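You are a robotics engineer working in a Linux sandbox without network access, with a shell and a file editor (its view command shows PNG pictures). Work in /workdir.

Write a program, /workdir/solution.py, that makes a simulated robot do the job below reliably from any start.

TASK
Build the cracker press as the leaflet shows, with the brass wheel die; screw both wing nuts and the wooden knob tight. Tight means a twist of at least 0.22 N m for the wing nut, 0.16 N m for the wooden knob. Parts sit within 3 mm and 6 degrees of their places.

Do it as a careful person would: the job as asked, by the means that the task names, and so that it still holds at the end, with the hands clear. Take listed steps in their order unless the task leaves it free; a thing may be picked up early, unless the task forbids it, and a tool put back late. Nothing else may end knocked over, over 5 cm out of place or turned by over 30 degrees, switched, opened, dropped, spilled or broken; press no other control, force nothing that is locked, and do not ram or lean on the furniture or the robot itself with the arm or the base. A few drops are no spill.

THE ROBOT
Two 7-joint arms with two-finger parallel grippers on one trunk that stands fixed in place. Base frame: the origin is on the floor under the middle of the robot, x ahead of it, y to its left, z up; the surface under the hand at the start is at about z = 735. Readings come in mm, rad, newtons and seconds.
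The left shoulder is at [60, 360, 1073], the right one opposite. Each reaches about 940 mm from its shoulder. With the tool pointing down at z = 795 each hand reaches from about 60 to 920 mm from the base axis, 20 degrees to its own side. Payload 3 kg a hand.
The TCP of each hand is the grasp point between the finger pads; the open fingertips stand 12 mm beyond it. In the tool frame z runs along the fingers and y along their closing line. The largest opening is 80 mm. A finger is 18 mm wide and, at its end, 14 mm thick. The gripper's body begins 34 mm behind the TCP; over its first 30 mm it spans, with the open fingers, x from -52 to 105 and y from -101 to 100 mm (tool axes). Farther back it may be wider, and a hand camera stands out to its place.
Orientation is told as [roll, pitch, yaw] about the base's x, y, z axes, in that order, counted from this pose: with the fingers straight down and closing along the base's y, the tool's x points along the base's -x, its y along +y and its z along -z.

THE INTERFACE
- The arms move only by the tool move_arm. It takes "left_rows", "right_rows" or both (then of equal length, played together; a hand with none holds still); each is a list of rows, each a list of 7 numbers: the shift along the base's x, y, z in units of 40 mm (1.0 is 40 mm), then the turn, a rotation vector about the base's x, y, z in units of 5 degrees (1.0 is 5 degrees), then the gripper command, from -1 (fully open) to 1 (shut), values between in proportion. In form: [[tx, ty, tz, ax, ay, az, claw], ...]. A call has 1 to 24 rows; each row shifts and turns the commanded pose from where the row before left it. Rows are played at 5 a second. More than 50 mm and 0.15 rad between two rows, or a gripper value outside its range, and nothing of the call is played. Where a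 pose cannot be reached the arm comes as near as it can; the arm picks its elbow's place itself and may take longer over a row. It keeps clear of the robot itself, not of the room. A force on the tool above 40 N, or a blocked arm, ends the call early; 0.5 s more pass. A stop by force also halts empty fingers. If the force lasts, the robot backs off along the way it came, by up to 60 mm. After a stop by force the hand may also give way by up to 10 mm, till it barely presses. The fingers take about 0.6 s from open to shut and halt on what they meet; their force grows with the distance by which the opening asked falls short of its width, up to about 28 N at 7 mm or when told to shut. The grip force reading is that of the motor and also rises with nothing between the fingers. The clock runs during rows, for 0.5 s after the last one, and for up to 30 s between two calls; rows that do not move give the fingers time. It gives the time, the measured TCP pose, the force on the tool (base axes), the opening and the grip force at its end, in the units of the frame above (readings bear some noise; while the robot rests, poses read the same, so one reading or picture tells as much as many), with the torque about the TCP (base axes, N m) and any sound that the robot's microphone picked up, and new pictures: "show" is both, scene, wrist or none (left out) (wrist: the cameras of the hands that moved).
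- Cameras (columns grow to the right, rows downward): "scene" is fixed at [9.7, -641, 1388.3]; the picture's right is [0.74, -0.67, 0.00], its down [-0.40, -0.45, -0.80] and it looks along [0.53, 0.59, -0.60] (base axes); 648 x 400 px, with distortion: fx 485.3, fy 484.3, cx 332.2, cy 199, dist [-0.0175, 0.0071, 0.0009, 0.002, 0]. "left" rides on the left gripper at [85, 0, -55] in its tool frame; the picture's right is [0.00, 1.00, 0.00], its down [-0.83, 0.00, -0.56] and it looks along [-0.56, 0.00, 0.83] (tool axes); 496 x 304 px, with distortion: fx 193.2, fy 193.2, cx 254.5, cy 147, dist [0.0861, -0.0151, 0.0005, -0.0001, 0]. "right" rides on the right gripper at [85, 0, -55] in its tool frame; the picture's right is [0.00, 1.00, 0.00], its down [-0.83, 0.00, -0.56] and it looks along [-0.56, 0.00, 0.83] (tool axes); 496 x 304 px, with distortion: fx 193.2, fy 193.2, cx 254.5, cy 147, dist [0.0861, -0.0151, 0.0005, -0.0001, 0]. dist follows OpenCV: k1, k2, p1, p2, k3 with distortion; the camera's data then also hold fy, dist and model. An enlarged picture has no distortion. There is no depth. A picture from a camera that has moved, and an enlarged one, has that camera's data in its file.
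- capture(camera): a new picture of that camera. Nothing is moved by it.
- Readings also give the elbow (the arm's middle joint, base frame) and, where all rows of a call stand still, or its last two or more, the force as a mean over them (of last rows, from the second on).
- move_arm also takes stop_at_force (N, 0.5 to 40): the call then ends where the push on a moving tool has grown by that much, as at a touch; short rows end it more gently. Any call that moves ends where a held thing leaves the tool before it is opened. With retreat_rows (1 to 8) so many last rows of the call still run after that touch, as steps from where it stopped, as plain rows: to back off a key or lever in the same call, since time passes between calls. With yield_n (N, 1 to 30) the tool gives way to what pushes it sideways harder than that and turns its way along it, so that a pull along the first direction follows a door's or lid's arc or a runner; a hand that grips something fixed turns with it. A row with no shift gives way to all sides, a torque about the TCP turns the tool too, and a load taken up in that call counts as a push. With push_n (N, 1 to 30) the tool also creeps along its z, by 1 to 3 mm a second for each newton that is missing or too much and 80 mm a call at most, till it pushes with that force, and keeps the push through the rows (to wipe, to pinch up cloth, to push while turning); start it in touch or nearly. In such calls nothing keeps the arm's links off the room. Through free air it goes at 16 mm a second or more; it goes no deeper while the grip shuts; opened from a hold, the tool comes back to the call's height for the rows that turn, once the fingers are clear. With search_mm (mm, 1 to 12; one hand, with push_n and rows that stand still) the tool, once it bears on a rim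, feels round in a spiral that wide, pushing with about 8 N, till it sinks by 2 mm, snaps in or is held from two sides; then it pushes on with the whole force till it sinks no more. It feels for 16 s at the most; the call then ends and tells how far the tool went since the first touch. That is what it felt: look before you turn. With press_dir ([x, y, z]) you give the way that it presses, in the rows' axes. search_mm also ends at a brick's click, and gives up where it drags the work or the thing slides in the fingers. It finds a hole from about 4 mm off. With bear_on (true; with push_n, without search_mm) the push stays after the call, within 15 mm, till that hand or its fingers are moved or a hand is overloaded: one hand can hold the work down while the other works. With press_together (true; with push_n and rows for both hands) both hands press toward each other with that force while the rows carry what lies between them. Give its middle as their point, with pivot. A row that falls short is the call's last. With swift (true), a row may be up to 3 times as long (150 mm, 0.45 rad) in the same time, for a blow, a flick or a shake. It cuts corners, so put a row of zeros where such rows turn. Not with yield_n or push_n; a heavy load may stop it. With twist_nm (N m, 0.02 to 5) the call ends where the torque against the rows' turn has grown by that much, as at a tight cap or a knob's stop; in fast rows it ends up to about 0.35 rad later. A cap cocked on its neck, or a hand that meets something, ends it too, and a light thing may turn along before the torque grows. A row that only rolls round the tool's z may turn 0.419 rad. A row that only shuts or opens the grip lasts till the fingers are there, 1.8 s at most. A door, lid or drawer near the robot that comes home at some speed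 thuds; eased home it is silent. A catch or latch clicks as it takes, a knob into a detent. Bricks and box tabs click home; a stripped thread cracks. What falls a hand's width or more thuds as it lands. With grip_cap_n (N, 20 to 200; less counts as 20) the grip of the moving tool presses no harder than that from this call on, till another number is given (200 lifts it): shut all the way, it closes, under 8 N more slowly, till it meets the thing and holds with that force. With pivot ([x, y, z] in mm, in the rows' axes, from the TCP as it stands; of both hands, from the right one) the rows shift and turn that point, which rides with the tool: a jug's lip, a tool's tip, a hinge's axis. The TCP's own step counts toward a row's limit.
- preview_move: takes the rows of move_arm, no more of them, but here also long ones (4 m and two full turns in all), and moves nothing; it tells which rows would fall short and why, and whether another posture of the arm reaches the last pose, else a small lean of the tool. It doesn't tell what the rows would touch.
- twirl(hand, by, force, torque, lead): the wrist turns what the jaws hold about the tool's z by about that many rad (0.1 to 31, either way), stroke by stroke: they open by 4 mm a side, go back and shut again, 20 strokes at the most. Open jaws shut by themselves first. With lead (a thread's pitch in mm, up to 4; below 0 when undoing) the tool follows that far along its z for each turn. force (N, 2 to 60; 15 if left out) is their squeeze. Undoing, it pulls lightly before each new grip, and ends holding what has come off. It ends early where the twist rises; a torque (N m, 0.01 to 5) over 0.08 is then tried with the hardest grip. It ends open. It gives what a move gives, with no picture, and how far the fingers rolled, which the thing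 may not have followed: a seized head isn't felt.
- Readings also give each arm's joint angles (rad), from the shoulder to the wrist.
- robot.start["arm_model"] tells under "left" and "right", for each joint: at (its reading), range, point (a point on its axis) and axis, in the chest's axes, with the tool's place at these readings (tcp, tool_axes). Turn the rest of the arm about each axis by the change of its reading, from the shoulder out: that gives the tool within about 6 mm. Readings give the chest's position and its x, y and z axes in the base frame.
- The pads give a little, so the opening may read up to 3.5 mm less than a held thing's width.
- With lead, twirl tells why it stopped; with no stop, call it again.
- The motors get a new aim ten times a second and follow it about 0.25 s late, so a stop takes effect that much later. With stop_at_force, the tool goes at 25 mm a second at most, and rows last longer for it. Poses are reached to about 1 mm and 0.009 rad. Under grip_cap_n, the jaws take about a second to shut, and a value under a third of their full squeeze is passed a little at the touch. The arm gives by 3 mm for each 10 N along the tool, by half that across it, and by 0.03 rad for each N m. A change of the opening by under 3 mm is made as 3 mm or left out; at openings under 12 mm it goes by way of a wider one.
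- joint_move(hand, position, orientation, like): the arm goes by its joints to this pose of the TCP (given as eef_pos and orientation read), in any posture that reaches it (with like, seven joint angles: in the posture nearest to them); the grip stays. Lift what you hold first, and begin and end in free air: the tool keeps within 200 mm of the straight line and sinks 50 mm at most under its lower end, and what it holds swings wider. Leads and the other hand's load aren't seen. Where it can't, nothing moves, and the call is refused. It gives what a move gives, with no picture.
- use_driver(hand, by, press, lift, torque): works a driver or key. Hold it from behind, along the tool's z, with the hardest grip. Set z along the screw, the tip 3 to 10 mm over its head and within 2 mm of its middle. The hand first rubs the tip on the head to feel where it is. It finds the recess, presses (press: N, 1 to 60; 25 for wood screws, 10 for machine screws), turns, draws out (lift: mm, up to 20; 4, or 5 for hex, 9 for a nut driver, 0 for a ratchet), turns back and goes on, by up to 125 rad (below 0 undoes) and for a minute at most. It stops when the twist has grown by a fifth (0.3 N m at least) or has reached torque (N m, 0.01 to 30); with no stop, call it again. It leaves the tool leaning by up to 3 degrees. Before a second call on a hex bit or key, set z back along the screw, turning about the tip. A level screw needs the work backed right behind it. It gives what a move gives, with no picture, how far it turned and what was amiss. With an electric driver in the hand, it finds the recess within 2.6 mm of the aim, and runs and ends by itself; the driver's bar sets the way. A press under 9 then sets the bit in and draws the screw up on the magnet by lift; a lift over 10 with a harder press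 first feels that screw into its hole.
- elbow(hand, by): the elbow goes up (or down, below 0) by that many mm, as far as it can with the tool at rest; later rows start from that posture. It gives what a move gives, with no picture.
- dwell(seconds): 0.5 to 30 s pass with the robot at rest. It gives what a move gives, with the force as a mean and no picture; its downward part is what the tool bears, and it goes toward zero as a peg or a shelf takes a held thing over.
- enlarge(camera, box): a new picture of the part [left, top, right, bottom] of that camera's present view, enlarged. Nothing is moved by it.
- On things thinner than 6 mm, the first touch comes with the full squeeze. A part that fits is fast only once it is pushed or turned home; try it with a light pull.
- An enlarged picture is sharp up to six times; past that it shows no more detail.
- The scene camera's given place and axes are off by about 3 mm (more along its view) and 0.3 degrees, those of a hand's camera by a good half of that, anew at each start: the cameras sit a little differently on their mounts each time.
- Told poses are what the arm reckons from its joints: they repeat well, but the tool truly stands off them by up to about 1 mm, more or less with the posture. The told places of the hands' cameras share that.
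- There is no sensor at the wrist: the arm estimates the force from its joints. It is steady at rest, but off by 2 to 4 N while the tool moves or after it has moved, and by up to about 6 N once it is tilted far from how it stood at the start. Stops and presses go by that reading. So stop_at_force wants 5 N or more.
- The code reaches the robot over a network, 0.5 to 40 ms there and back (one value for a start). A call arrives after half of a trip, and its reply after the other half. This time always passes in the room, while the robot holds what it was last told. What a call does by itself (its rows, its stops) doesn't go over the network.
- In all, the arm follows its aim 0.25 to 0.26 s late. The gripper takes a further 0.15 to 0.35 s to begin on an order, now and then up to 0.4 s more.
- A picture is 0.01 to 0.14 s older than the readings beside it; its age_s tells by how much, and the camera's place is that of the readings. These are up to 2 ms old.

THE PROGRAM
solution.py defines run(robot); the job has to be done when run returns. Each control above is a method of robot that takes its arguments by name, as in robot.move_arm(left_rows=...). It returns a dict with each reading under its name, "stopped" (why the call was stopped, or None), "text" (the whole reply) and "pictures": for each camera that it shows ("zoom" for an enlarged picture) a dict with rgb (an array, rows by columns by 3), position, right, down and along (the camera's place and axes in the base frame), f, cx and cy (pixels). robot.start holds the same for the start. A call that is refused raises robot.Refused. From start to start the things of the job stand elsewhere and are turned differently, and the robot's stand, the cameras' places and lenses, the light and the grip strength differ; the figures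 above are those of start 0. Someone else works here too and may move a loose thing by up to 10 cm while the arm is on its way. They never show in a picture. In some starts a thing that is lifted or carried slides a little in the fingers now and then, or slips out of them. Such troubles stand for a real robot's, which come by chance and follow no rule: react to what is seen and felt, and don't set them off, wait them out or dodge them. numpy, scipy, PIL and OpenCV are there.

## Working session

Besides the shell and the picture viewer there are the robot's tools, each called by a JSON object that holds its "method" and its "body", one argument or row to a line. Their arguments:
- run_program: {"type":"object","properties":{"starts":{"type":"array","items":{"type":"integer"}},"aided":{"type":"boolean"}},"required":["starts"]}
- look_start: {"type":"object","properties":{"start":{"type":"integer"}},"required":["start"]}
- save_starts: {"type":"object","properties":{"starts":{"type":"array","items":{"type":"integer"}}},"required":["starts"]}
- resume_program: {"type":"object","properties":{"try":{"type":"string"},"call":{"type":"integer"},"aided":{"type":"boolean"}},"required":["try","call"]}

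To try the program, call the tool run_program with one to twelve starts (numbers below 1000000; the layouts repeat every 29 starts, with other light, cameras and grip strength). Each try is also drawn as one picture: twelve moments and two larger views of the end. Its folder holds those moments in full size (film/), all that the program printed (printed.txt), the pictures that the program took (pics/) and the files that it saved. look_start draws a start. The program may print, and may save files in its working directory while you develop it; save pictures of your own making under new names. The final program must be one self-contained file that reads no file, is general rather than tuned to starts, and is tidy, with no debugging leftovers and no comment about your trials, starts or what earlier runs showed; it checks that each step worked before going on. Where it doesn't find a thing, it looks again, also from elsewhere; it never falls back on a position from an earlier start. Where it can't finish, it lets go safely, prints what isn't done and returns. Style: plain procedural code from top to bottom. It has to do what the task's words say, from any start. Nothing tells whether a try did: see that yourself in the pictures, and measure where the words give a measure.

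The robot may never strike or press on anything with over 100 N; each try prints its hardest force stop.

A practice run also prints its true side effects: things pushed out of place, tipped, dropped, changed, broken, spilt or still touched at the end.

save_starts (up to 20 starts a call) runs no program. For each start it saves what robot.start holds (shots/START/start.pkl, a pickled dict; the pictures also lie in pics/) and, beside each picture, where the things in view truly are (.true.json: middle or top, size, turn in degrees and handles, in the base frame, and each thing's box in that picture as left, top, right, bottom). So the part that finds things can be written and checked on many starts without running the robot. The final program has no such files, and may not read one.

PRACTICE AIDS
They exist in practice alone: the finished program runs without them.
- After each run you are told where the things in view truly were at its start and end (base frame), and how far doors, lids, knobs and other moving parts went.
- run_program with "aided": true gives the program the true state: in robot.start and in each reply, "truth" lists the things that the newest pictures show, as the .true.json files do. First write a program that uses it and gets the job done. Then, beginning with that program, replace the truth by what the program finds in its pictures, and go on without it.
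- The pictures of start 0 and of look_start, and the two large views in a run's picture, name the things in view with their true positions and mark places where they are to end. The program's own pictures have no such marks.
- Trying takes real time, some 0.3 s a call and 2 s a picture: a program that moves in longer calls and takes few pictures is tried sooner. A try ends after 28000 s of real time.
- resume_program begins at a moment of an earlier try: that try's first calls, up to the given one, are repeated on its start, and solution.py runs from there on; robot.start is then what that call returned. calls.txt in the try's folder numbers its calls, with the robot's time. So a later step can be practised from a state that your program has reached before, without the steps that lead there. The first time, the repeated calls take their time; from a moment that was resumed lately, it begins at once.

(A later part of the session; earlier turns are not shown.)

```bash
cd /workdir/dev; cat p2_vision.py
```

```text
# ---------------------------------------------------------------- pictures

WOOD = np.array([1.22, 1.0, 0.8])
# Each colour's range of warmth, of yellowness and of brightness, with the table's wood at 0.4, 0 and 1.
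COLOURS = {'red': ((0.35, 9), (-9, -0.3), (0, 9)), 'brass': ((0.3, 9), (0.32, 9), (0, 9)),
           'beech': ((0.6, 0.95), (0.03, 0.22), (0.5, 9)), 'blue': ((-9, -0.45), (-9, 9), (0, 9)),
           'slate': ((-0.3, -0.07), (-0.1, 0.1), (0, 9)), 'black': ((-0.1, 0.4), (-0.1, 0.1), (0, 0.55)),
           'white': ((0.0, 0.28), (-0.1, 0.1), (1.1, 9)), 'steel': ((0.02, 0.25), (-0.1, 0.1), (0, 9))}
CELL = 2.5
ON_SUPPORTS = ('die', 'spare die', 'holder', 'top plate')
# By how much a thing is tipped when it lies on its side.
LYING = {'nut': 90, 'ring': 90, 'black spacer': 90, 'white spacer': 90, 'barrel': 90, 'die': 90, 'dish': 90,
         'plunger': 97, 'knob': 118}
WORK_AREA = (290, 960, -560, 520)


def make_view(picture, camera, screen, wood):
    """A picture without distortion or colour cast (wood is the table's colour in it), with its gradients, its camera
    and a mask of the pixels that none of the solids in screen covers."""
    rows, columns = picture['rgb'].shape[:2]
    lens = np.array([[picture['f'], 0, picture['cx']], [0, picture.get('fy', picture['f']), picture['cy']], [0, 0, 1]])
    bend = np.array(picture.get('dist', np.zeros(5)), float)
    source = cv2.initUndistortRectifyMap(lens, bend, None, lens, (columns, rows), cv2.CV_32FC2)[0]
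    rgb = cv2.GaussianBlur(pick(picture['rgb'].astype(np.float32), source), (0, 0), 0.9) * np.float32(WOOD / wood)
    clear = ((source > 2) & (source < (columns - 3, rows - 3))).all(2).astype(np.uint8)
    view = dict(rgb=rgb, clear=clear, matrix=lens @ inverse(camera)[:3], eye=camera[:3, 3], f=lens[0, 0],
                dx=cv2.Sobel(rgb, -1, 1, 0) / 8, dy=cv2.Sobel(rgb, -1, 0, 1) / 8)
    for is_round, frame, half in screen:
        corners = project(view, skin((is_round, frame, half + 1), 8))[0]
        cv2.fillConvexPoly(clear, cv2.convexHull(np.clip(corners, -1e4, 1e4).round().astype(np.int32)), 0)
    return view


def project(view, points):
    """The pixels of points, and their depths."""
    q = points @ view['matrix'][:, :3].T + view['matrix'][:, 3]
    return q[..., :2] / np.maximum(q[..., 2:], 1e-3), q[..., 2]


def pick(image, pixels):
    pixels = pixels.astype(np.float32)
    return cv2.remap(image, pixels[..., 0], pixels[..., 1], cv2.INTER_LINEAR, borderMode=cv2.BORDER_REPLICATE)


def ramp(x, low, high):
    return np.clip((x - low) / (high - low), 0, 1)


def likeness(rgb, colour):
    """How well pixels match a named colour, from 0 to 1."""
    r, g, b = (np.log(rgb[..., i] + 0.04) for i in range(3))
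    match = 1.0
    for value, (low, high), soft in zip((r - b, 2 * g - r - b, rgb.mean(-1)), COLOURS[colour], (0.12, 0.15, 0.3)):
        match = match * ramp(value, low - soft, low) * ramp(value, high + soft, high)
    return match


def hidden(points, eye, solids, slack):
    """Which points lie behind or in one of the solids, each grown by slack."""
    behind = np.zeros(len(points), bool)
    for is_round, frame, half in solids:
        half = half + slack
        start = (points - frame[:3, 3]) @ frame[:3, :3]
        ray = (eye - points) @ frame[:3, :3] + 1e-9
        low, high = (-half - start) / ray, (half - start) / ray
        enter, leave = np.minimum(low, high), np.maximum(low, high)
        if is_round:
            a, b = (ray[:, :2] ** 2).sum(1), (ray[:, :2] * start[:, :2]).sum(1)
            root = np.sqrt(np.maximum(b * b - a * ((start[:, :2] ** 2).sum(1) - half[0] ** 2), 0))
            enter[:, :2], leave[:, :2] = ((-b - root) / a)[:, None], ((-b + root) / a)[:, None]
        behind |= np.maximum(enter.max(1), 0) < np.minimum(leave.min(1), 1)
    return behind


def in_sight(view, points, others):
    pixels, depth = project(view, points)
    rows, columns = view['clear'].shape
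    u, v = np.clip(pixels.round(), 0, (columns - 1, rows - 1)).astype(int).T
    seen = (depth > 20) & (view['clear'][v, u] > 0)
    seen[seen] = ~hidden(points[seen], view['eye'], others, 1.0)
    return seen


def outline(model, eye):
    """The edge points of a model that an eye can see, with their directions, all in the model's frame."""
    edges = [model['edges']]
    for r, z0, z1, x in model['tubes']:
        away = np.hypot(eye[0] - x, eye[1])
        if away > 1.5 * r:
            for a in np.arctan2(eye[1], eye[0] - x) + np.arccos(r / away) * np.array(SIDES):
                foot = (x + r * np.cos(a), r * np.sin(a))
                edges.append(line((*foot, z0), (*foot, z1), max(1.2, (z1 - z0) / 24)))
    edges = np.vstack(edges)
    edges = edges[~hidden(edges[:, :3], eye, model['solids'], -0.35)]
    if model is SHAPES['knob']:
        rims = np.array([circle(r, z, n=64) for r, z in KNOB_HEAD])
        sight = unit(rims[1, :, :3] - eye)
        outward = np.cross(sight, rims[1, :, 3:])
        outward *= np.sign((outward * (rims[1, :, :3] - (0, 0, 28))).sum(1, keepdims=True))
        outermost = ((rims[..., :3] - eye) * outward).sum(2).argmax(0)
        edges = np.vstack([edges, rims[outermost, np.arange(64)]])
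    return edges


def seen_outline(model, pose, view, others):
    edges = outline(model, apply(inverse(pose), view['eye']))
    return edges[in_sight(view, apply(pose, edges[:, :3]), others)]


def nearest_edges(view, points, directions, reach):
    """For each point the picture's edge across it: its way in the picture, how far off it is (mm), its strength."""
    pixels, depth = project(view, points)
    along = unit(project(view, points + 0.1 * directions)[0] - pixels)
    across = along[:, ::-1] * (1, -1)
    scale = view['f'] / depth
    span = np.maximum(reach * scale, 1.5)[:, None]
    steps = np.linspace(-1, 1, 2 * int(np.clip(span.max(), 4, 30)) + 1)
    probes = pixels[:, None] + (span * steps)[..., None] * across[:, None]
    dx, dy = (sum(pick(view[key], probes + k * along[:, None]) for k in (-1.5, 0, 1.5)) / 3 for key in ('dx', 'dy'))
    normal, lengthwise = (np.linalg.norm(dx * v[:, :1, None] + dy * v[:, 1:, None], axis=2) for v in (across, along))
    strength = np.maximum(normal - lengthwise, 0)
    inner = strength[:, 1:-1]
    peaks = (inner >= strength[:, :-2]) & (inner > strength[:, 2:])
    merit = peaks * inner / (inner + 0.06) * np.exp(-1.5 * steps[1:-1] ** 2)
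    best, rows = merit.argmax(1) + 1, np.arange(len(points))
    before, top, after = (strength[rows, best + k] for k in (-1, 0, 1))
    between = np.clip((after - before) / (2 * np.maximum(2 * top - before - after, 1e-6)), -0.5, 0.5)
    offset = (steps[best] + between * (steps[1] - steps[0])) * span[:, 0] / scale
    slope = across @ view['matrix'][:2, :3] - (across * pixels).sum(1, keepdims=True) * view['matrix'][2, :3]
    return slope / view['f'], offset, ramp(top, 0.012, 0.06) * (merit.max(1) > 0), 1 / scale


def fit(model, pose, views, freedom, reach, others=(), axes=None, pivot=None):
    """Moves a model until its edges lie on those of the views. Freedom is the expected error of the first pose: three
    shifts (mm) and three turns (degrees) in axes, about pivot. Gives the pose and a score from 0 to 1."""
    axes = np.eye(3) if axes is None else axes[:3, :3]
    pivot = pose[:3, 3] if pivot is None else np.array(pivot, float)
    spread = np.maximum(np.array(freedom, float), 1e-3) * np.repeat([1, np.pi / 180], 3)
    state, first, score = np.zeros(6), pose, 0.0
    for k, span in enumerate(np.r_[np.geomspace(reach, 0.8, 6), 0.8, 0.8]):
        if k % 3 == 0:
            edges = [seen_outline(model, pose, view, list(others)) for view in views]
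        if sum(map(len, edges)) < 12:
            return first, 0.0
        rows = []
        for view, seen in zip(views, edges):
            if len(seen):
                points = apply(pose, seen[:, :3])
                slope, offset, strength, grain = nearest_edges(view, points, seen[:, 3:] @ pose[:3, :3].T, span)
                lever = np.cross(points - pivot - axes @ state[:3], slope)
                rows.append(np.column_stack([slope @ axes, lever @ axes, offset, strength, grain]))
        rows = np.vstack(rows)
        jacobian, (offset, strength, grain) = rows[:, :6], rows[:, 6:].T
        score = np.mean(strength * np.exp(-(offset / np.hypot(0.6, grain)) ** 2))
        noise, step = np.hypot(0.25 * span, 0.6 * grain), np.zeros(6)
        for _ in range(4):
            weight = strength / (1 + ((offset - jacobian @ step) / (1.5 * noise)) ** 2) / noise ** 2 * 30 / len(rows)
            step = np.linalg.solve(jacobian.T * weight @ jacobian + np.diag(spread ** -2),
                                   jacobian.T * weight @ offset - state / spread ** 2)
        state += step
        motion = shift(*pivot + axes @ state[:3])
        motion[:3, :3] = Rotation.from_rotvec(axes @ state[3:]).as_matrix()
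        pose = motion @ shift(*-pivot) @ first
    return pose, score


def colour_match(model, pose, views, others=()):
    """How well the places of a model's face have its colour in the views, from 0 to 1."""
    points, found = face_of(model, pose), []
    for view in views:
        seen = points[in_sight(view, points, list(others))]
        if len(seen):
            found.append(likeness(pick(view['rgb'], project(view, seen)[0][None])[0], model['colour']))
    return np.concatenate(found).mean() if found else 0.0


def from_above(views, height, colour, area):
    """The views laid on a level plane and averaged: maps of a colour and of the edges' directions (angle doubled)."""
    x, y = np.meshgrid(np.arange(*area[:2], CELL), np.arange(*area[2:], CELL), indexing='ij')
    cells = np.stack([x, y, np.full_like(x, height)], -1).astype(np.float32)
    maps, total = 0.0, 0.05
    for view in views:
        pixels, depth = project(view, cells)
        pixels = np.clip(pixels, -9, 9999)
        clear = cv2.erode(pick(view['clear'], pixels), np.ones((3, 3), np.uint8)) * (depth > 20)
        weight = clear * np.minimum(view['f'] * CELL / np.maximum(depth, 20), 1.5) ** 3
        rgb = pick(view['rgb'], pixels)
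        gx, gy = cv2.Sobel(rgb, -1, 0, 1) / 8, cv2.Sobel(rgb, -1, 1, 0) / 8
        energy = (gx * gx + gy * gy).sum(2) + 0.004
        layers = [likeness(rgb, colour), (gx * gx - gy * gy).sum(2) / energy, (2 * gx * gy).sum(2) / energy]
        maps, total = maps + weight * np.array(layers), total + weight
    return cells, (maps / total).astype(np.float32)


def stencil(points, values):
    """Values at level places as a square kernel of map cells."""
    cells = np.round(points[:, :2] / CELL).astype(int)
    n = np.abs(cells).max()
    kernel = np.zeros((2 * n + 1, 2 * n + 1), np.float32)
    np.add.at(kernel, tuple((cells + n).T), values / len(points))
    return kernel


def candidates(model, rest, views, area, taken, count):
    """The poses, away from the points taken, where the views look most like the top of a model that rests so."""
    face = face_of(model, rest)
    edges = outline(model, inverse(rest)[:3, :3] @ (0, 0, 2000))
    points, directions = apply(rest, edges[:, :3]), edges[:, 3:] @ rest[:3, :3].T
    height = np.median(face[:, 2])
    near = (np.abs(points[:, 2] - height) < 9) & (np.abs(directions[:, 2]) < 0.5)
    points, normals = points[near], np.arctan2(directions[near, 0], -directions[near, 1])
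    cells, (colour, *field) = from_above(views, height, model['colour'], area)
    first, last = model['yaws'] if tilt(rest) < 45 or tilt(rest) > 135 else (0, 360)
    yaws = np.arange(first, last + 1, np.clip(400 / np.abs(points[:, :2]).max(), 2, 30))
    scores = []
    for yaw in yaws:
        doubled = 2 * (normals + np.radians(yaw))
        edge = sum(cv2.filter2D(layer, -1, stencil(apply(turn('z', yaw), points), part(doubled)))
                   for layer, part in zip(field, (np.cos, np.sin)))
        tint = cv2.filter2D(colour, -1, stencil(apply(turn('z', yaw), face), np.ones(len(face))))
        scores.append(tint * (np.maximum(edge, 0) + (0.02 if model['colour'] in ('steel', 'white') else 0.3)))
    best, found = np.max(scores, 0), []
    if len(taken):
        best[cKDTree(taken[:, :2]).query(cells[..., :2], distance_upper_bound=8)[0] < 8] = 0
    for _ in range(count):
        i, j = np.unravel_index(best.argmax(), best.shape)
        if best[i, j] > 0.02:
            found.append(shift(*cells[i, j, :2]) @ turn('z', yaws[np.argmax([s[i, j] for s in scores])]) @ rest)
        best[np.hypot(*(cells[..., :2] - cells[i, j, :2]).T).T < 0.7 * np.abs(points[:, :2]).max() + 8] = 0
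    return found


def freedom_of(kind, pose, slack):
    """How far a resting thing's pose may be off, in its level axes, if its place is known to within slack."""
    lying = tilt(pose) > 45
    sway = 5 if kind in ('holder', 'top plate') else 0
    return [slack, slack, min(slack, 5), sway, 12 if lying else sway, 2 * slack * (lying or SHAPES[kind]['period'] > 0)]


def floor_at(point):
    """The height of the table, or of a tray's floor, under a point."""
    inside = [np.abs(apply(inverse(thing['pose']), point)[:2]) < (125, 140)
              for thing in now.things if 'tray' in thing['kind']]
    return TABLE + TRAY_FLOOR * any(map(all, inside))


def match(kind, pose, views, slack, others):
    """Fits a resting thing to the views, on the floor if it is near it. Gives its pose, without the roll of a thing
    that lies on its side, and a score from edges and colour."""
    model = SHAPES[kind]
    freedom = freedom_of(kind, pose, slack)
    pose, score = fit(model, pose, views, freedom, slack, others, turn('z', heading(pose)), middle(kind, pose))
    points = apply(pose, model['skin'])
    lowest = points[points[:, 2].argmin()]
    drop = pose[2, 3] - TABLE if 'tray' in kind else lowest[2] - floor_at(lowest)
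    if -13 < drop < 5 and score > 0.25 and kind not in ON_SUPPORTS:
        pose, freedom[2] = shift(z=-drop) @ pose, 0.3
        pose, score = fit(model, pose, views, freedom, 3, others, turn('z', heading(pose)), middle(kind, pose))
    score *= colour_match(model, pose, views, others)
    if tilt(pose) > 45 and kind in LYING:
        pose = pose @ turn('z', -np.degrees(np.arctan2(pose[2, 0], pose[2, 1])))
    return pose, score


def find(kind, rests, views, area, known):
    """The best pose for a kind of thing that is none of the known things, with its score."""
    others = solids_of(known)
    taken = points_of([thing for thing in known if ('tray' in thing['kind']) == ('tray' in kind)])
    lists = [candidates(SHAPES[kind], rest, views, area, taken, 12) for rest in rests]
    best = None, 0.0
    for rank in range(12):
        if rank < 4 or best[1] < 0.45:
            found = [match(kind, poses[rank], views, 6, others) for poses in lists if rank < len(poses)]
            best = max([best] + found, key=lambda result: result[1])
    return best
```

```bash
cd /workdir/dev; cat p3_motion.py p4_look.py p5_take.py
```

```text
# ---------------------------------------------------------------- the arms

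SHOULDERS = {'left': np.array([60.0, 360.0, 1073.0]), 'right': np.array([60.0, -360.0, 1073.0])}
MID_ROLL = {'left': -45.0, 'right': 45.0}
FULL_STRETCH = 706.0
FINGERTIP = 12.5
TOUCH = 7.0
# The hand behind the fingers as columns in the tool's frame: x0, x1, y0, y1 and the z of their front.
HAND_BODY = [(-21, 21, -102, 102, -34), (-29, 29, -102, 102, -50), (-53, 0, -16, 16, -43), (72, 106, -13, 13, -44),
             (0, 72, -13, 13, -60), (-44, 44, -18, 18, -105), (-38, 38, -88, 88, -110)]
FOREARM_RADIUS = 54.0


class Setback(Exception):
    """A step did not go as it should."""


def tcp(hand):
    pose = shift(*now.reading[hand + '_eef_pos'])
    pose[:3, :3] = Rotation.from_euler('xyz', now.reading[hand + '_orientation']).as_matrix()
    return pose @ DOWN


def opening(hand):
    return now.reading[hand + '_gripper_width']


def yaw_of(tool):
    return np.degrees(np.arctan2(-tool[0, 1], tool[1, 1]))


def bearing(hand, tool):
    x, y = tool[:2, 3] - SHOULDERS[hand][:2]
    return np.degrees(np.arctan2(y, x))


def roll_of(hand, tool):
    """How far the last joint is from the middle of its range, which spans 164 degrees either way."""
    return wrap(yaw_of(tool) - bearing(hand, tool) - MID_ROLL[hand])


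def arm_frame(hand, tool):
    """The tool's frame, turned about its z so that its x points to the shoulder's side."""
    x, y, _ = apply(inverse(tool), SHOULDERS[hand])
    return tool @ turn('z', np.degrees(np.arctan2(y, x)))


def wrist(hand, tool):
    return apply(arm_frame(hand, tool), (88, 0, -207))


def stretch(hand, tool):
    return np.linalg.norm(wrist(hand, tool) - SHOULDERS[hand])


def forearm(hand, tool):
    """The middles of balls that cover the wrist and the forearm, which bulges toward the other arm."""
    joint, inward = wrist(hand, tool), -np.sign(SHOULDERS[hand][1]) * arm_frame(hand, tool)[:3, 1]
    rising = unit(unit(SHOULDERS[hand] - joint) + (0, 0, 0.2))
    return np.array([joint + s * inward + t * rising for s in (0, 45, 90) for t in (0, 60, 120)])


def hand_columns(shut, wide):
    """The columns of the whole hand, with its fingers anywhere between two openings."""
    finger = [(-9, 9, 0, 14, FINGERTIP - 1), (-10, 10, 3, 19, -4), (-10.5, 10.5, 9, 25, -13)]
    spans = [(x0, x1, *sorted((s * (shut / 2 + y0), s * (wide / 2 + y1))), z)
             for x0, x1, y0, y1, z in finger for s in SIDES]
    return np.array(spans + HAND_BODY)


def gap_to(columns, points):
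    x0, x1, y0, y1, front = columns.T[..., None]
    x, y, z = points.T
    beyond = np.array([np.maximum(x0 - x, x - x1), np.maximum(y0 - y, y - y1), z - front])
    return (np.linalg.norm(np.maximum(beyond, 0), axis=0) + np.minimum(beyond.max(0), 0)).min(initial=99)


def clearance(hand, tool, columns, points):
    """The room between points and a hand that comes to a pose along its fingers, with its wrist and forearm."""
    local, balls = apply(inverse(tool), points[points[:, 2] > tool[2, 3] - 90]), forearm(hand, tool)
    return min(gap_to(columns, local[(np.abs(local[:, :2]) < 125).all(1) & (local[:, 2] < 30)]),
               cdist(balls, points[points[:, 2] > balls[:, 2].min() - 80]).min(initial=999) - FOREARM_RADIUS)


def corners_of(columns):
    return np.array([(x, y, z) for x0, x1, y0, y1, z in columns for x in (x0, x1) for y in np.linspace(y0, y1, 5)])


def clears_floor(tool, columns, floor):
    """Whether the fingers stay just over a floor, and the rest of the hand a little more."""
    corners = corners_of(columns)
    return (apply(tool, corners)[:, 2] > floor + np.where(corners[:, 2] > -30, 1.4, 4)).all()


def way(hand, start, goal, step):
    """Poses from start to goal, at most step apart, that keep the last joint within its range."""
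    spin = roll_of(hand, goal) - roll_of(hand, start) + wrap(bearing(hand, goal) - bearing(hand, start))
    swing = Rotation.from_matrix((turn('z', -spin) @ goal @ inverse(start))[:3, :3]).as_rotvec()
    stride = goal[:3, 3] - start[:3, 3]
    count = int(max(np.linalg.norm(stride) / step, np.hypot(spin, np.degrees(np.linalg.norm(swing))) / 7.5)) + 1
    poses = []
    for t in np.arange(1, count + 1) / count:
        poses.append(shift(*start[:3, 3] + t * stride) @ turn('z', t * spin))
        poses[-1][:3, :3] = poses[-1][:3, :3] @ Rotation.from_rotvec(t * swing).as_matrix() @ start[:3, :3]
    return poses


def blend(a, b, share):
    """The pose that lies a share of the way from a to b."""
    swing = Rotation.from_matrix(b[:3, :3] @ a[:3, :3].T).as_rotvec()
    pose = shift(*a[:3, 3] + share * (b - a)[:3, 3])
    pose[:3, :3] = Rotation.from_rotvec(share * swing).as_matrix() @ a[:3, :3]
    return pose


def rows_through(hand, poses):
    rows = []
    for a, b in zip([now.aim[hand]] + poses, poses):
        spin = Rotation.from_matrix(b[:3, :3] @ a[:3, :3].T).as_rotvec(degrees=True)
        rows.append([*map(float, (b - a)[:3, 3] / 40), *map(float, spin / 5), now.claw[hand]])
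    return rows


def follow_load(hand):
    """Notes where the thing in a hand now is, and whether it is still between the fingers."""
    thing = now.held.get(hand)
    if thing:
        thing['pose'] = tcp(hand) @ thing['in hand']
        if opening(hand) < thing['width'] - 4:
            del now.held[hand]
            thing['lost'] = True
            raise Setback(f'the {thing["kind"]} slipped out of the fingers')


def play(hand, poses, **options):
    """Takes the tool through poses, a row each. Tells why it was stopped, if it was. The arm lands a little off at
    random, so its aim is taken to lie between where it was sent and where it stands."""
    for k in range(0, len(poses), 24):
        rows, goal = rows_through(hand, poses[k:k + 24]), poses[k:k + 24][-1]
        now.reading = now.robot.move_arm(**{hand + '_rows': rows}, **options)
        stopped = now.reading['stopped']
        far_off = np.linalg.norm((tcp(hand) - goal)[:3, 3]) > 4
        now.aim[hand] = blend(goal, tcp(hand), 1.0 if stopped or far_off or 'push_n' in options else 0.4)
        follow_load(hand)
        if stopped:
            return stopped
    return None


def move(hand, *goals, step=12.0):
    """Goes straight from goal to goal through free air and comes to rest."""
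    poses = [pose for a, b in zip((now.aim[hand],) + goals, goals) for pose in way(hand, a, b, step)]
    stopped = play(hand, poses + poses[-1:])
    if stopped:
        raise Setback(f'the {hand} hand was stopped: {stopped}')


def at_height(tool, z):
    return shift(z=z - tool[2, 3]) @ tool


def feel(hand, goal, step=4.0, force=TOUCH):
    """Goes down toward a goal until the tool touches something. Gives the height that is left."""
    play(hand, way(hand, now.aim[hand], goal, step), stop_at_force=force)
    return tcp(hand)[2, 3] - goal[2, 3]


def claw_for(width):
    return float(np.clip(1 - width / 40, -1, 1))


def set_fingers(hand, width):
    now.claw[hand] = claw_for(width)
    play(hand, [now.aim[hand]])


def obstacles(*but):
    """Points on all that stands on the table."""
    return points_of(things_but(*but, *now.held.values()))


def travel(hand, goal):
    """Rises, crosses over all that stands on the table and stops over a goal."""
    body = corners_of(hand_columns(0, 80))
    if hand in now.held:
        body = np.vstack([body, apply(now.held[hand]['in hand'], SHAPES[now.held[hand]['kind']]['skin'])])
    tall = obstacles()
    tall = tall[tall[:, 2] > TABLE + 150]
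    skyline = np.full((130, 160), TABLE + 150, np.float32)
    np.maximum.at(skyline, tuple((tall[:, :2] / 10 + (0, 80)).astype(int).T), tall[:, 2])
    skyline = cv2.dilate(skyline, np.ones((7, 7), np.uint8))
    start = now.aim[hand]
    poses = [start] + way(hand, start, goal, 40)
    needed = []
    for pose in poses:
        points = np.vstack([apply(pose, body), forearm(hand, pose) - (0, 0, FOREARM_RADIUS)])
        under = skyline[tuple(np.clip(points[:, :2] / 10 + (0, 80), 0, (129, 159)).astype(int).T)]
        needed.append(pose[2, 3] + (under + 16 - points[:, 2]).max())
    needed[0], needed[-1] = max(needed[0], start[2, 3]), max(needed[-1], goal[2, 3])
    order = np.arange(len(poses))
    heights = (np.array(needed) - 22 * np.maximum(np.abs(order - order[:, None]) - 1, 0)).max(1)
    poses = list(map(at_height, poses, heights))
    stopped = play(hand, way(hand, start, poses[0], 25) + poses[1:] + poses[-1:])
    if stopped:
        raise Setback(f'the {hand} hand was stopped: {stopped}')


def park(hand):
    """Takes a hand out of the other's way."""
    side = np.sign(SHOULDERS[hand][1])
    if side * tcp(hand)[1, 3] < 400 or tcp(hand)[2, 3] < 1000:
        travel(hand, shift(460, side * 430, 1030) @ DOWN)


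def other_hand(hand):
    return HANDS[hand == 'left']


# ---------------------------------------------------------------- looking

SURVEY = [(430, 300, 12), (520, 170, 15), (610, 390, 15), (720, 220, 12)]
# What is on the table, in the order in which it is sought, and how far above the table it usually rests.
INVENTORY = [('leaflet', 0), ('base', 0), ('left tray', 0), ('right tray', 0),
             ('ring', 4), ('die', 12), ('top plate', 8), ('holder', 12), ('knob', 4),
             ('white spacer', 6), ('white spacer', 6), ('plunger', 4), ('barrel', 4), ('spare die', 12), ('dish', 4),
             ('black spacer', 4), ('black spacer', 4), ('nut', 4), ('nut', 4)]
SURE = 0.2


def view_from(hand, picture):
    tool = tcp(hand)
    return make_view(picture, tool @ now.mount[hand], placed(fingers(opening(hand)), tool), now.wood[hand])


def wide_view(hand):
    return view_from(hand, now.robot.capture(camera=hand)['pictures'][hand])


def close_view(hand, points, margin):
    """An enlarged view of points, with a margin in mm."""
    lens = now.lens[hand]
    local = apply(inverse(tcp(hand) @ now.mount[hand]), points)
    pixels = local[:, :2] / local[:, 2:] * lens['f'] + (lens['cx'], lens['cy'])
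    centre, size = (pixels.max(0) + pixels.min(0)) / 2, np.array(lens['rgb'].shape[1::-1])
    share = np.clip(((np.ptp(pixels, axis=0) + 2 * margin * lens['f'] / local[:, 2].mean()) / size).max(), 0.2, 0.98)
    corner = np.clip(centre - share * size / 2, 0, (1 - share) * size)
    box = [int(v) for v in (*corner, *corner + share * size)]
    return view_from(hand, now.robot.enlarge(camera=hand, box=box)['pictures']['zoom'])


def calibrate(hand):
    """Takes a camera's colour cast from the table, and its true place on the hand from the fingers."""
    lens = now.lens[hand] = now.robot.capture(camera=hand)['pictures'][hand]
    now.wood[hand] = np.median(lens['rgb'], (0, 1))
    mount = shift(85, 0, -55) @ turn('y', -34.26) @ turn('z', 90)
    picture = now.robot.enlarge(camera=hand, box=[100, 150, 410, 304])['pictures']['zoom']
    view = make_view(picture, mount, [], now.wood[hand])
    tries = [fit(finger_shape(opening(hand)), shift(x=x), [view], [3, 3, 3, 0, 0, 0], 4) for x in (-3, 0, 3)]
    now.mount[hand] = inverse(max(tries, key=lambda result: result[1])[0]) @ mount


def survey():
    """Views of the whole table from both hands."""
    views = []
    for x, y, pitch in SURVEY:
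        for hand, side in zip(HANDS, (1, -1)):
            goal = shift(x, side * y, 1040) @ turn('y', pitch) @ DOWN
            if hand not in now.held:
                now.claw[hand] = -1.0
                travel(hand, goal)
                if hand not in now.mount:
                    calibrate(hand)
                views.append(wide_view(hand))
    return views


def rests_of(kind, level, leans=None):
    return [resting(kind, lean, TABLE + level) for lean in leans or ((0, 90) if kind == 'nut' else (0,))]


def take_stock():
    """Finds all things on the table."""
    views = survey()
    for kind, level in INVENTORY:
        area = {'left tray': WORK_AREA[:2] + (0, WORK_AREA[3]), 'right tray': WORK_AREA[:3] + (0,)}.get(kind, WORK_AREA)
        pose, score = find(kind, rests_of(kind, level), views, area, now.things)
        if pose is not None:
            now.things.append(dict(kind=kind, pose=pose, level=level, built=kind == 'base', lost=False))


def things_but(*but):
    return [thing for thing in now.things if not thing['lost'] and not any(thing is other for other in but)]


def named(kind):
    return next(thing for thing in now.things if thing['kind'] == kind)


def screens(thing):
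    """The solids that may hide a thing."""
    return solids_of([other for other in things_but(thing) if apart(other['pose'], thing['pose']) < 260
                      and 'tray' not in other['kind']])


def set_pose(thing, pose):
    """Notes where a thing is; the base takes along what is built on it."""
    change = pose @ inverse(thing['pose'])
    for other in now.things:
        if other is thing or thing['kind'] == 'base' and other['built']:
            other['pose'] = change @ other['pose']


def spot(thing, views):
    """Finds a thing in the views where it was, or else where someone may have moved it. Tells its score."""
    kind = thing['kind']
    pose, score = match(kind, thing['pose'], views, 5, screens(thing))
    if score < 0.45:
        x, y = thing['pose'][:2, 3]
        known = [other for other in things_but(thing) if not (thing['built'] and other['built'])]
        elsewhere, merit = find(kind, rests_of(kind, thing['level']), views, (x - 190, x + 190, y - 190, y + 190), known)
        if merit > max(SURE, 1.4 * score):
            pose, score = elsewhere, merit
    if score > SURE and np.abs(points_of([thing]) - apply(pose, SHAPES[kind]['skin'])).max() > 2.5:
        set_pose(thing, pose)
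    return score


def check_around(thing, views):
    """Finds a thing and its loose neighbours in the views. Tells whether all still stand where they stood."""
    still = True
    for other in [thing] + [other for other in things_but(thing, *now.held.values()) if other['kind'] in GRIPS
                            and not other['built'] and apart(other['pose'], thing['pose']) < 200]:
        before = other['pose']
        face = apply(before, SHAPES[other['kind']]['face'])
        if other is thing or any(in_sight(view, face, screens(other)).mean() > 0.7 for view in views):
            spot(other, views)
            still &= apart(before, other['pose']) < 8
    return still


# ---------------------------------------------------------------- taking

# How a thing is held: its width, how far above its foot the TCP is, the step between the fingers' possible headings.
GRIPS = {'black spacer': (18, 43, 5), 'white spacer': (18, 87, 5), 'dish': (57, 24, 5), 'holder': (57.5, 24, 5),
         'die': (48, 17.5, 5), 'barrel': (48, 75, 5), 'plunger': (9.5, 116, 90), 'top plate': (52, 17, 180),
         'nut': (17, 17, 180), 'ring': (30, 19, 5), 'knob': (48, 32, 5)}


def merit(hand, tool, columns, points, rise):
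    """How well a tool pose suits an arm that comes down to it from rise above; at 0 or less it won't do."""
    roll = abs(roll_of(hand, tool))
    reach = max(stretch(hand, shift(z=z) @ tool) for z in (0, rise))
    if roll > 135 or reach > FULL_STRETCH or wrist(hand, tool)[2] < TABLE + 120:
        return -99.0
    heights = (0,) if tilt(tool) > 165 else (0, 25, 60, 120)
    room = min(clearance(hand, shift(z=z) @ tool, columns, points) for z in heights)
    return min(room - 1, 12) * (1 - roll / 500)


def near(points, pose, radius=330):
    return points[np.hypot(*(points[:, :2] - pose[:2, 3]).T) < radius]


def turns_of(period):
    return [turn('z', yaw) for yaw in range(0, 360, period or 5)]


def gape(width):
    return min(width + 13, 80)


def pick_up(hand, thing, grasp, width, cock=np.eye(4)):
    """Looks at a thing from above and from close by, grips it and lifts it off. A grasp is the tool's pose in the
    thing's frame once the fingers are shut; they come to it turned by cock. Tells whether it took the thing; it
    doesn't if things have been moved."""
    kind, model, approach = thing['kind'], SHAPES[thing['kind']], grasp @ cock
    park(other_hand(hand))
    now.claw[hand] = claw_for(gape(width))
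    travel(hand, shift(z=60) @ thing['pose'] @ approach)
    views = [wide_view(hand)]
    if not check_around(thing, views):
        return False
    top = apply(thing['pose'], model['skin'])[:, 2].max()
    move(hand, at_height(thing['pose'] @ approach, top + 38), step=16)
    views.append(close_view(hand, apply(thing['pose'], model['skin']), 10))
    pose, score = match(kind, thing['pose'], views, 4, screens(thing))
    if match(kind, pose, views[1:], 2, screens(thing))[1] < max(SURE, score) / 2:
        thing['lost'] = True
        raise Setback(f'the {kind} is not where it was')
    before, thing['pose'], tool = thing['pose'] @ approach, pose, pose @ approach
    if np.abs(tool - before)[:3, :3].max() > 0.15:
        return False
    move(hand, at_height(tool, top + 18))
    if feel(hand, tool, 5) > 3:
        raise Setback(f'the fingers met something on their way to the {kind}')
    set_fingers(hand, 0)
    if not -5.5 < opening(hand) - width < 5:
        raise Setback(f'the fingers did not close on the {kind}')
    thing['in hand'], thing['width'] = inverse(grasp), opening(hand)
    thing['in hand'][[0, 2], 3] = (inverse(tcp(hand)) @ pose)[[0, 2], 3]
    now.held[hand] = thing
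    move(hand, shift(z=30) @ now.aim[hand], step=8)
    return True


def upright(pose, pivot=(0, 0, 0)):
    """A pose without its tilt, turned about a point of its own."""
    return shift(*apply(pose, pivot)) @ turn('z', heading(pose)) @ shift(*-np.array(pivot, float))


def see_in_hand(hand, views):
    """Measures how a thing sits in the fingers, where it may have slid or swung."""
    thing, tool = now.held[hand], tcp(hand)
    model, pads = SHAPES[thing['kind']], tool @ shift(z=5)
    freedom, pose, score = [1.5, 0.3, 4, 0.5, 2, 3 * (model['period'] > 0)], thing['pose'], 0.0
    for slid, swung in product((0, 6, 12), (0, -8, 8, -16, 16)):
        if score < 0.75:
            first = pads @ shift(z=slid) @ turn('y', swung) @ inverse(pads) @ thing['pose']
            pose, score = max((pose, score), fit(model, first, views, freedom, 4, axes=tool, pivot=pads[:3, 3]),
                              key=lambda result: result[1])
    square = DOWN @ inverse(tool) @ pose
    thing['in hand'] = DOWN @ (upright(square) if tilt(square) < 1.5 else square)
    follow_load(hand)


def let_go(hand):
    thing = now.held.pop(hand)
    set_fingers(hand, opening(hand) + 12)
    return thing
```

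```bash
cd /workdir/dev; cat p6_build.py p7_shift.py
```

```text
# ---------------------------------------------------------------- building

def stage(kind, guide, x, seat, entry, lowest=0.0, thread=0.0, twist=0.0):
    """A step of the leaflet: a part goes on a guide, x from its middle along the line of the posts. Over the table,
    seat is the height at which it comes to rest, entry that at which it meets the guide, and lowest the least height
    of the TCP that leaves the hand clear. A screwed part goes the last mm on a thread, until it holds a twist."""
    return SimpleNamespace(kind=kind, guide=guide, x=x, seat=TABLE + seat, entry=TABLE + entry, lowest=TABLE + lowest,
                           thread=thread, twist=twist)


OVER_POSTS = stage('holder', 'base', 0, 64, POST_TOP)
STEPS = [*(stage('black spacer', 'base', s * POST_X, 18, POST_TOP, 162) for s in SIDES),
         stage('dish', 'base', 0, 18, 22), OVER_POSTS,
         stage('die', 'holder', 0, 72, 89, 101), stage('barrel', 'holder', 0, 82, 89),
         stage('plunger', 'barrel', 0, 82, 162),
         *(stage('white spacer', 'base', s * POST_X, 72, POST_TOP, 162) for s in SIDES),
         stage('top plate', 'plunger', 0, 162, 222, 192),
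         *(stage('nut', 'base', s * POST_X, 174, POST_TOP, 192, thread=8, twist=0.5) for s in SIDES),
         stage('ring', 'plunger', 0, 174, 222, 192), stage('knob', 'plunger', 0, 210, 222, 192, thread=6, twist=0.4)]
PITCH = 1.25
START_ROLL = 90


def seat_of(step, height):
    """The pose of a step's part, headed as the base is, on its way down."""
    return shift(*named(step.guide)['pose'][:2, 3], height) @ turn('z', heading(named('base')['pose'])) @ shift(step.x)


def best_turn(hand, thing, step, in_hand):
    """The merit of the best of a seat's equal turns for a thing that is held so, and that turn."""
    width, seat = GRIPS[step.kind][0], seat_of(step, step.seat)
    allowed_for = ['plunger'] if step.thread else [step.guide] if step.lowest > TABLE and not step.x else []
    columns, options = hand_columns(width, width + 12), []
    points = near(obstacles(thing, *map(named, allowed_for)), seat)
    spins = turns_of(SHAPES[step.kind]['period'])
    if step.thread:
        spins = [turn('z', START_ROLL - roll_of(hand, seat @ inverse(in_hand)))]
    for spin in spins:
        tool = seat @ spin @ inverse(in_hand)
        low, high = max(tool[2, 3], step.lowest), tool[2, 3] + max(step.entry, TABLE + POST_TOP) - step.seat + 16
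        options.append((merit(hand, at_height(tool, low), columns, points, high - low), spin))
    return max(options, key=lambda option: option[0])


def plan_grasp(thing, step, pose):
    """The best hand and grasp, after their merit, that take a thing that stands so straight to its seat."""
    width, height, period = GRIPS[thing['kind']]
    columns, points = hand_columns(width, gape(width)), near(obstacles(thing), pose)
    options = []
    for hand in HANDS if tilt(pose) < 25 else ():
        there = None
        for spin in turns_of(period):
            grasp = shift(z=height) @ spin @ DOWN
            here = merit(hand, pose @ grasp, columns, points, 180)
            if here > 0:
                if there is None or SHAPES[thing['kind']]['period']:
                    there = best_turn(hand, thing, step, inverse(grasp))[0]
                if there > 0:
                    ease = 1 - stretch(hand, pose @ grasp) / 1000
                    options.append((min(here, there) + 0.2 * (here + there) + ease, hand, grasp))
    return max(options, key=lambda option: option[0], default=(0, None, None))


def guide_view(hand, step):
    rim = circle(8 if step.x or step.guide == 'plunger' else 30, 0, n=8)[:, :3]
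    if step.kind == 'holder':
        rim = np.array([(s * POST_X, 0, 0) for s in SIDES])
    return close_view(hand, np.vstack([apply(seat_of(step, step.entry - z), rim) for z in (0, 15)]), 10)


def see_guide(step, views):
    """Measures where the top of a step's guide is."""
    guide = named(step.guide)
    top = seat_of(step, step.entry)[:3, 3]
    freedom = [2, 2, 1, 0.3, 0.3, 1.5 * (SHAPES[step.guide]['period'] > 0)]
    pose, score = fit(SHAPES[step.guide], guide['pose'], views, freedom, 3, screens(guide), pivot=top)
    if score < SURE:
        raise Setback(f'the {step.guide} is not to be seen')
    set_pose(guide, at_height(upright(pose, apply(inverse(guide['pose']), top)), guide['pose'][2, 3]))


def stations(hand, step, spin):
    """Two tool poses from which the camera sees a step's guide past the held thing."""
    seat, held = seat_of(step, step.entry + 20), inverse(now.held[hand]['in hand'])
    if step.kind == 'top plate':
        return [seat @ spin @ held @ shift(y=85 * s) for s in SIDES]
    swing = turn('z', -np.copysign(75, roll_of(hand, seat @ spin @ held)))
    return [seat @ aside @ spin @ held @ shift(x=-35) for aside in (swing, np.eye(4))]


def line_up(hand, step):
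    """Carries the held thing over its guide, looks at both from three places and lines them up. Gives its turn."""
    thing = now.held[hand]
    for _ in range(3):
        spin, views = best_turn(hand, thing, step, thing['in hand'])[1], []
        for station in stations(hand, step, spin):
            travel(hand, station)
            views.append(wide_view(hand))
            if not check_around(named('base'), views):
                break
            views.append(guide_view(hand, step))
        else:
            break
    else:
        raise Setback('the base does not stay in its place')
    see_in_hand(hand, views[2:3] + [close_view(hand, apply(thing['pose'], SHAPES[step.kind]['skin']), 8)])
    if step.kind == 'top plate':
        see_guide(OVER_POSTS, views)
    see_guide(step, views)
    over = seat_of(step, step.entry + 12) @ spin @ inverse(thing['in hand'])
    move(hand, at_height(over, now.aim[hand][2, 3]), over)
    views.append(guide_view(hand, step))
    see_guide(step, views)
    close = seat_of(step, step.entry + 5) @ spin @ inverse(thing['in hand'])
    move(hand, close)
    if apart(tcp(hand), close) > 0.6:
        move(hand, close)
    return spin


def sink(hand, height):
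    """Lowers the TCP to a height, feeling for the hole where the held thing bears on a rim. Tells if it got there."""
    for _ in range(2):
        start = now.aim[hand]
        slow = at_height(start, max(start[2, 3] - 18, height))
        play(hand, way(hand, start, slow, 2.5) + way(hand, slow, at_height(start, height), 5), stop_at_force=12)
        if tcp(hand)[2, 3] > height + 4:
            play(hand, [now.aim[hand]] * 2, push_n=8, search_mm=4)
        if tcp(hand)[2, 3] <= height + 4:
            return True
    return False


def roll(hand, degrees, pace, **options):
    """Rolls the tool clockwise about its z, by pace degrees a row. Tells whether that was stopped."""
    count = int(abs(degrees) / pace) + 1
    return play(hand, [now.aim[hand] @ turn('z', degrees * (k + 1) / count) for k in range(count)], **options)


def screw(hand, step):
    """Screws the held thing down in half turns, the last ones slowly, until it holds its twist."""
    start, free = tcp(hand), step.thread / (PITCH / 2) - 3
    thing = now.held.pop(hand)
    for count in range(int(free) + 14):
        options = dict(push_n=6) if count < 3 else {}
        while (rest := roll_of(hand, now.aim[hand]) - roll_of(hand, start) + 180) > 2:
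            stopped = roll(hand, rest, 23 if count < free else 7.6, twist_nm=step.twist, **options)
            if stopped and 'torque' not in stopped:
                raise Setback(f'the {hand} hand was stopped: {stopped}')
            if stopped and roll(hand, 30, 2, twist_nm=step.twist):
                now.held[hand], thing['width'] = thing, opening(hand)
                return
        set_fingers(hand, max(thing['width'] + 10, 44))
        roll(hand, -180, 23)
        height = max(start[2, 3] - (count + 1) * PITCH / 2, start[2, 3] - step.thread, step.lowest)
        play(hand, [at_height(start, height) @ turn('z', roll_of(hand, start) - roll_of(hand, now.aim[hand]))])
        set_fingers(hand, 0)
    raise Setback(f'the {step.kind} does not get tight')


def is_seated(step, home, views, others):
    """Whether the views show a step's part at home. The holder's collar hides less of the die than its model does."""
    model, others = SHAPES[step.kind], () if step.kind == 'die' else others
    pose, score = fit(model, home, views, [2, 2, 0.5, 0, 0, 3 * (model['period'] > 0)], 3, others)
    return score * colour_match(model, pose, views, others) > SURE


def insert(hand, step):
    """Puts the held thing on its guide, lowers it as far as the hand can go and lets go."""
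    thing = now.held[hand]
    spin = line_up(hand, step)
    home = seat_of(step, step.seat) @ spin
    if step.kind == 'top plate':
        over_posts = seat_of(OVER_POSTS, OVER_POSTS.entry + 5) @ spin @ inverse(thing['in hand'])
        if sink(hand, over_posts[2, 3]):
            move(hand, over_posts)
    if not sink(hand, max((home @ inverse(thing['in hand']))[2, 3] + step.thread - 1, step.lowest)):
        move(hand, at_height(now.aim[hand], tcp(hand)[2, 3] + step.entry + 12 - thing['pose'][2, 3]))
        raise Setback(f'the {step.kind} does not go on')
    if step.thread:
        screw(hand, step)
        home = seat_of(step, step.seat) @ turn('z', heading(tcp(hand) @ thing['in hand']) - heading(named('base')['pose']))
    let_go(hand)
    thing['pose'] = home
    move(hand, shift(z=50) @ now.aim[hand], step=16)
    if not is_seated(step, home, [close_view(hand, points_of([thing]), 15)], screens(thing)):
        thing['lost'] = True
        raise Setback(f'the {step.kind} is not on its seat')
    thing['built'] = True

# ---------------------------------------------------------------- making things ready to be taken

# How a thing that lies on its side is held: its width and how far from its foot.
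SIDE_GRIPS = {'nut': (37.5, 14), 'ring': (30, 8), 'black spacer': (18, 38), 'white spacer': (18, 70),
              'barrel': (48, 66), 'plunger': (9.5, 100), 'knob': (48, 29), 'die': (48, 6), 'dish': (57, 12)}
STEEPEST = 56


def slanted_grasps(kind, pose, floor):
    """Grasps with a leaning tool, each with a cocking that the closing fingers will take out, its width, and a cost
    for holding badly."""
    if tilt(pose) < 45:
        width, height, period = GRIPS[kind]
        slides, cocks = ((0, -35, 35), (0, -8, 8)) if kind == 'top plate' else ((0,), (0,))
        return [(shift(x, 0, height + abs(cock) / 3) @ spin @ DOWN @ turn('y', lean), turn('x', cock), width, abs(cock))
                for spin, lean, x, cock in product(turns_of(max(period, 15)), range(-24, 25, 8), slides, cocks)]
    width, height = SIDE_GRIPS.get(kind, (0, 0))
    grasps, tips = [], [(9 * s, 0, FINGERTIP) for s in SIDES]
    for spin, lean, x in product((-90, 90), range(-140, 141, 4), (-4, 0, 4) if width else ()):
        grasp = shift(z=height) @ turn('z', spin) @ DOWN @ turn('y', lean) @ shift(x, 0, -4)
        if tilt(pose @ grasp) > 180 - STEEPEST:
            back = max(floor + 1.2 - apply(pose @ grasp, tips)[:, 2].min(), 0) / -(pose @ grasp)[2, 2]
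            if back < 5:
                grasps.append((grasp @ shift(z=-back), np.eye(4), width, 2.5 * back + abs(x) / 4))
    if kind == 'nut':
        over_boss = inverse(pose) @ shift(*apply(pose, (0, 0, 6)) + (0, 0, 15)) @ turn('z', heading(pose))
        grasps += [(over_boss @ turn('z', spin) @ DOWN @ shift(x), turn('z', cock), width, 12 + abs(cock) / 5 + abs(x) / 9)
                   for spin, width in ((0, 13), (90, 16), (180, 13), (270, 16))
                   for cock, x in ((0, 0), (-15, 0), (15, 0), (-30, 0), (30, 0), (0, -5), (0, 5))]
    return grasps


def can_put(tool, width):
    return tilt(tool) > 180 - STEEPEST and clears_floor(tool, hand_columns(width, width + 12), 0)


def stance(kind, in_hand, width):
    """The pose, over a floor at the origin, in which a hand can stand a thing that it holds so most nearly upright."""
    points, tool = SHAPES[kind]['skin'], inverse(in_hand)
    foot = np.hypot(*points[points[:, 2] < 1, :2].T).max()
    axis = unit(np.cross(tool[:3, 2], (0, 0, -1)))
    for degrees in np.arange(0, 0.7 * np.degrees(np.arctan2(foot, height_of(kind) / 2)), 2):
        pose = np.eye(4)
        pose[:3, :3] = Rotation.from_rotvec(degrees * axis, degrees=True).as_matrix()
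        pose[2, 3] = -apply(pose, points)[:, 2].min()
        if can_put(pose @ tool, width):
            return pose
    return None


def slanted_plans(thing, pose):
    """The hands and slanted grasps that take a thing from a pose, best first, each after whether it can stand it up."""
    kind, options = thing['kind'], []
    points = near(obstacles(thing), pose)
    floor = floor_at(middle(kind, pose))
    for grasp, cock, width, cost in slanted_grasps(kind, pose, floor):
        tool, columns = pose @ grasp @ cock, hand_columns(width, gape(width))
        if tilt(tool) > 180 - STEEPEST and clears_floor(tool, columns, floor):
            standing = stance(kind, inverse(grasp), width)
            cost += (30 if standing is None else tilt(standing) / 3) + (180 - tilt(tool)) / 10
            for hand in HANDS:
                value = merit(hand, tool, columns, points, 180)
                if value > 0:
                    rank = cost + stretch(hand, tool) / 200 - min(value, 6)
                    options.append((rank, standing is not None, hand, grasp, cock, width))
    return [option[1:] for option in sorted(options, key=lambda option: option[0])]


def free_spots(thing):
    """Places on and between the trays with room for a thing, the roomiest and nearest first."""
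    trays = [other['pose'][:2, 3] for other in now.things if 'tray' in other['kind']]
    (x0, y0), (x1, y1) = np.min(trays, 0) - 100, np.max(trays, 0) + 100
    spots = np.array([(x, y, floor_at((x, y, 0))) for x in np.arange(x0, x1, 25) for y in np.arange(y0, y1, 25)])
    room = cKDTree(obstacles(thing)[:, :2]).query(spots[:, :2])[0]
    cost = np.hypot(*(spots[:, :2] - thing['pose'][:2, 3]).T) / 10 - np.minimum(room, 55)
    return [shift(*spots[k]) for k in np.argsort(cost) if room[k] > 22]


def plan_put(hand, thing, in_hand, width, step):
    """Where to put a thing that is held so: upright where it can be taken straight to its seat, or else on its side
    where it can be stood up."""
    kind, columns = thing['kind'], hand_columns(width, width + 12)
    standing, everything = stance(kind, in_hand, width), obstacles(thing)
    rest = resting(kind, LYING.get(kind, 90), 0) if standing is None else standing
    tree, places = cKDTree(everything[:, :2]), []
    for spot in free_spots(thing)[:120] if can_put(rest @ inverse(in_hand), width) else ():
        points, poses = near(everything, spot), [spot @ spin @ rest for spin in turns_of(15)]
        rated = [(merit(hand, pose @ inverse(in_hand), columns, points, 180), pose) for pose in poses
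                 if tree.query(apply(pose, SHAPES[kind]['skin'])[::7, :2])[0].min() > 8]
        for value, pose in sorted(rated, key=lambda option: -option[0])[:3:2]:
            if value > 2 and len(places) < 40:
                if standing is None:
                    then = 6 * any(plan[0] for plan in slanted_plans(thing, pose))
                else:
                    then = plan_grasp(thing, step, at_height(upright(pose), spot[2, 3]))[0]
                if min(value, then) > 5:
                    return pose
                places.append((min(value, then), pose))
    value, pose = max(places, key=lambda place: place[0], default=(0, None))
    return pose if value > 0 else None


def plan_shift(thing, step):
    """The hand, grasp, cocking and width with which to take a thing that is on its side, far off or hemmed in."""
    plans = slanted_plans(thing, thing['pose'])
    for stands_up in (True, False):
        for _, hand, grasp, cock, width in [plan for plan in plans if plan[0] == stands_up][:8:2]:
            if plan_put(hand, thing, inverse(grasp), width, step) is not None:
                return hand, grasp, cock, width
    raise Setback(f'there is no way to take the {thing["kind"]}')


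def set_down(hand, step):
    """Puts the held thing on a free spot."""
    thing = now.held[hand]
    pose = plan_put(hand, thing, thing['in hand'], thing['width'], step)
    if pose is None:
        raise Setback(f'there is no place to put the {thing["kind"]}')
    tool = pose @ inverse(thing['in hand'])
    travel(hand, shift(z=60) @ tool)
    move(hand, shift(z=12) @ tool)
    feel(hand, shift(z=-1) @ tool, 2)
    let_go(hand)
    thing['pose'] = pose if tilt(pose) > 45 else at_height(upright(pose), floor_at(pose[:3, 3]))
    thing['level'] = floor_at(pose[:3, 3]) - TABLE
    move(hand, shift(z=40) @ now.aim[hand], step=10)


def overreach(pose):
    """How far a post of a base that stands so lies beyond an arm's reach."""
    posts = apply(pose, [(s * POST_X, 0, 0) for s in SIDES])
    return max(np.hypot(*(posts - shoulder)[:, :2].T).max() for shoulder in SHOULDERS.values()) - 765


def base_stride():
    """The shortest free way by which the base comes within reach of both arms."""
    base = named('base')
    tree, rim = cKDTree(obstacles(base)[:, :2]), apply(base['pose'], SHAPES['base']['edges'][:, :3])[:, :2]
    strides = [np.array([-x, y]) for x in range(0, 131, 5) for y in range(-60, 61, 5)]
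    strides.sort(key=lambda stride: 10 * max(overreach(shift(*stride) @ base['pose']) + 4, 0) + np.hypot(*stride))
    return next(stride for stride in strides
                if not stride.any() or all(tree.query(rim + t * stride)[0].min() > 6 for t in (0.3, 0.6, 1)))


def bring_base_near():
    """Where a post is beyond an arm's reach, slides the base toward the robot, with the fingers spread in its ring."""
    base, stride = named('base'), base_stride()
    if overreach(base['pose']) <= 0 or not stride.any():
        return
    points = near(obstacles(), base['pose'])
    points = points[points[:, 2] > TABLE + 30]
    grasps = [(hand, shift(z=18 + FINGERTIP) @ spin @ DOWN) for hand in HANDS for spin in turns_of(5)]
    hand, grasp = max(grasps, key=lambda option: merit(option[0], base['pose'] @ option[1], hand_columns(0, 36),
                                                       points, 190))
    park(other_hand(hand))
    now.claw[hand] = claw_for(10)
    travel(hand, base['pose'] @ grasp)
    if check_around(base, [wide_view(hand)]):
        move(hand, shift(z=160) @ base['pose'] @ grasp, shift(z=15) @ base['pose'] @ grasp)
        if feel(hand, shift(z=-2) @ base['pose'] @ grasp, 2) < 5:
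            move(hand, shift(z=0.8) @ at_height(now.aim[hand], tcp(hand)[2, 3]))
            set_fingers(hand, 32)
            move(hand, shift(*stride) @ now.aim[hand], step=5)
            set_pose(base, shift(*stride) @ base['pose'])
            set_fingers(hand, 10)
        move(hand, shift(z=190) @ now.aim[hand], step=16)
        check_around(base, [wide_view(hand)])
```

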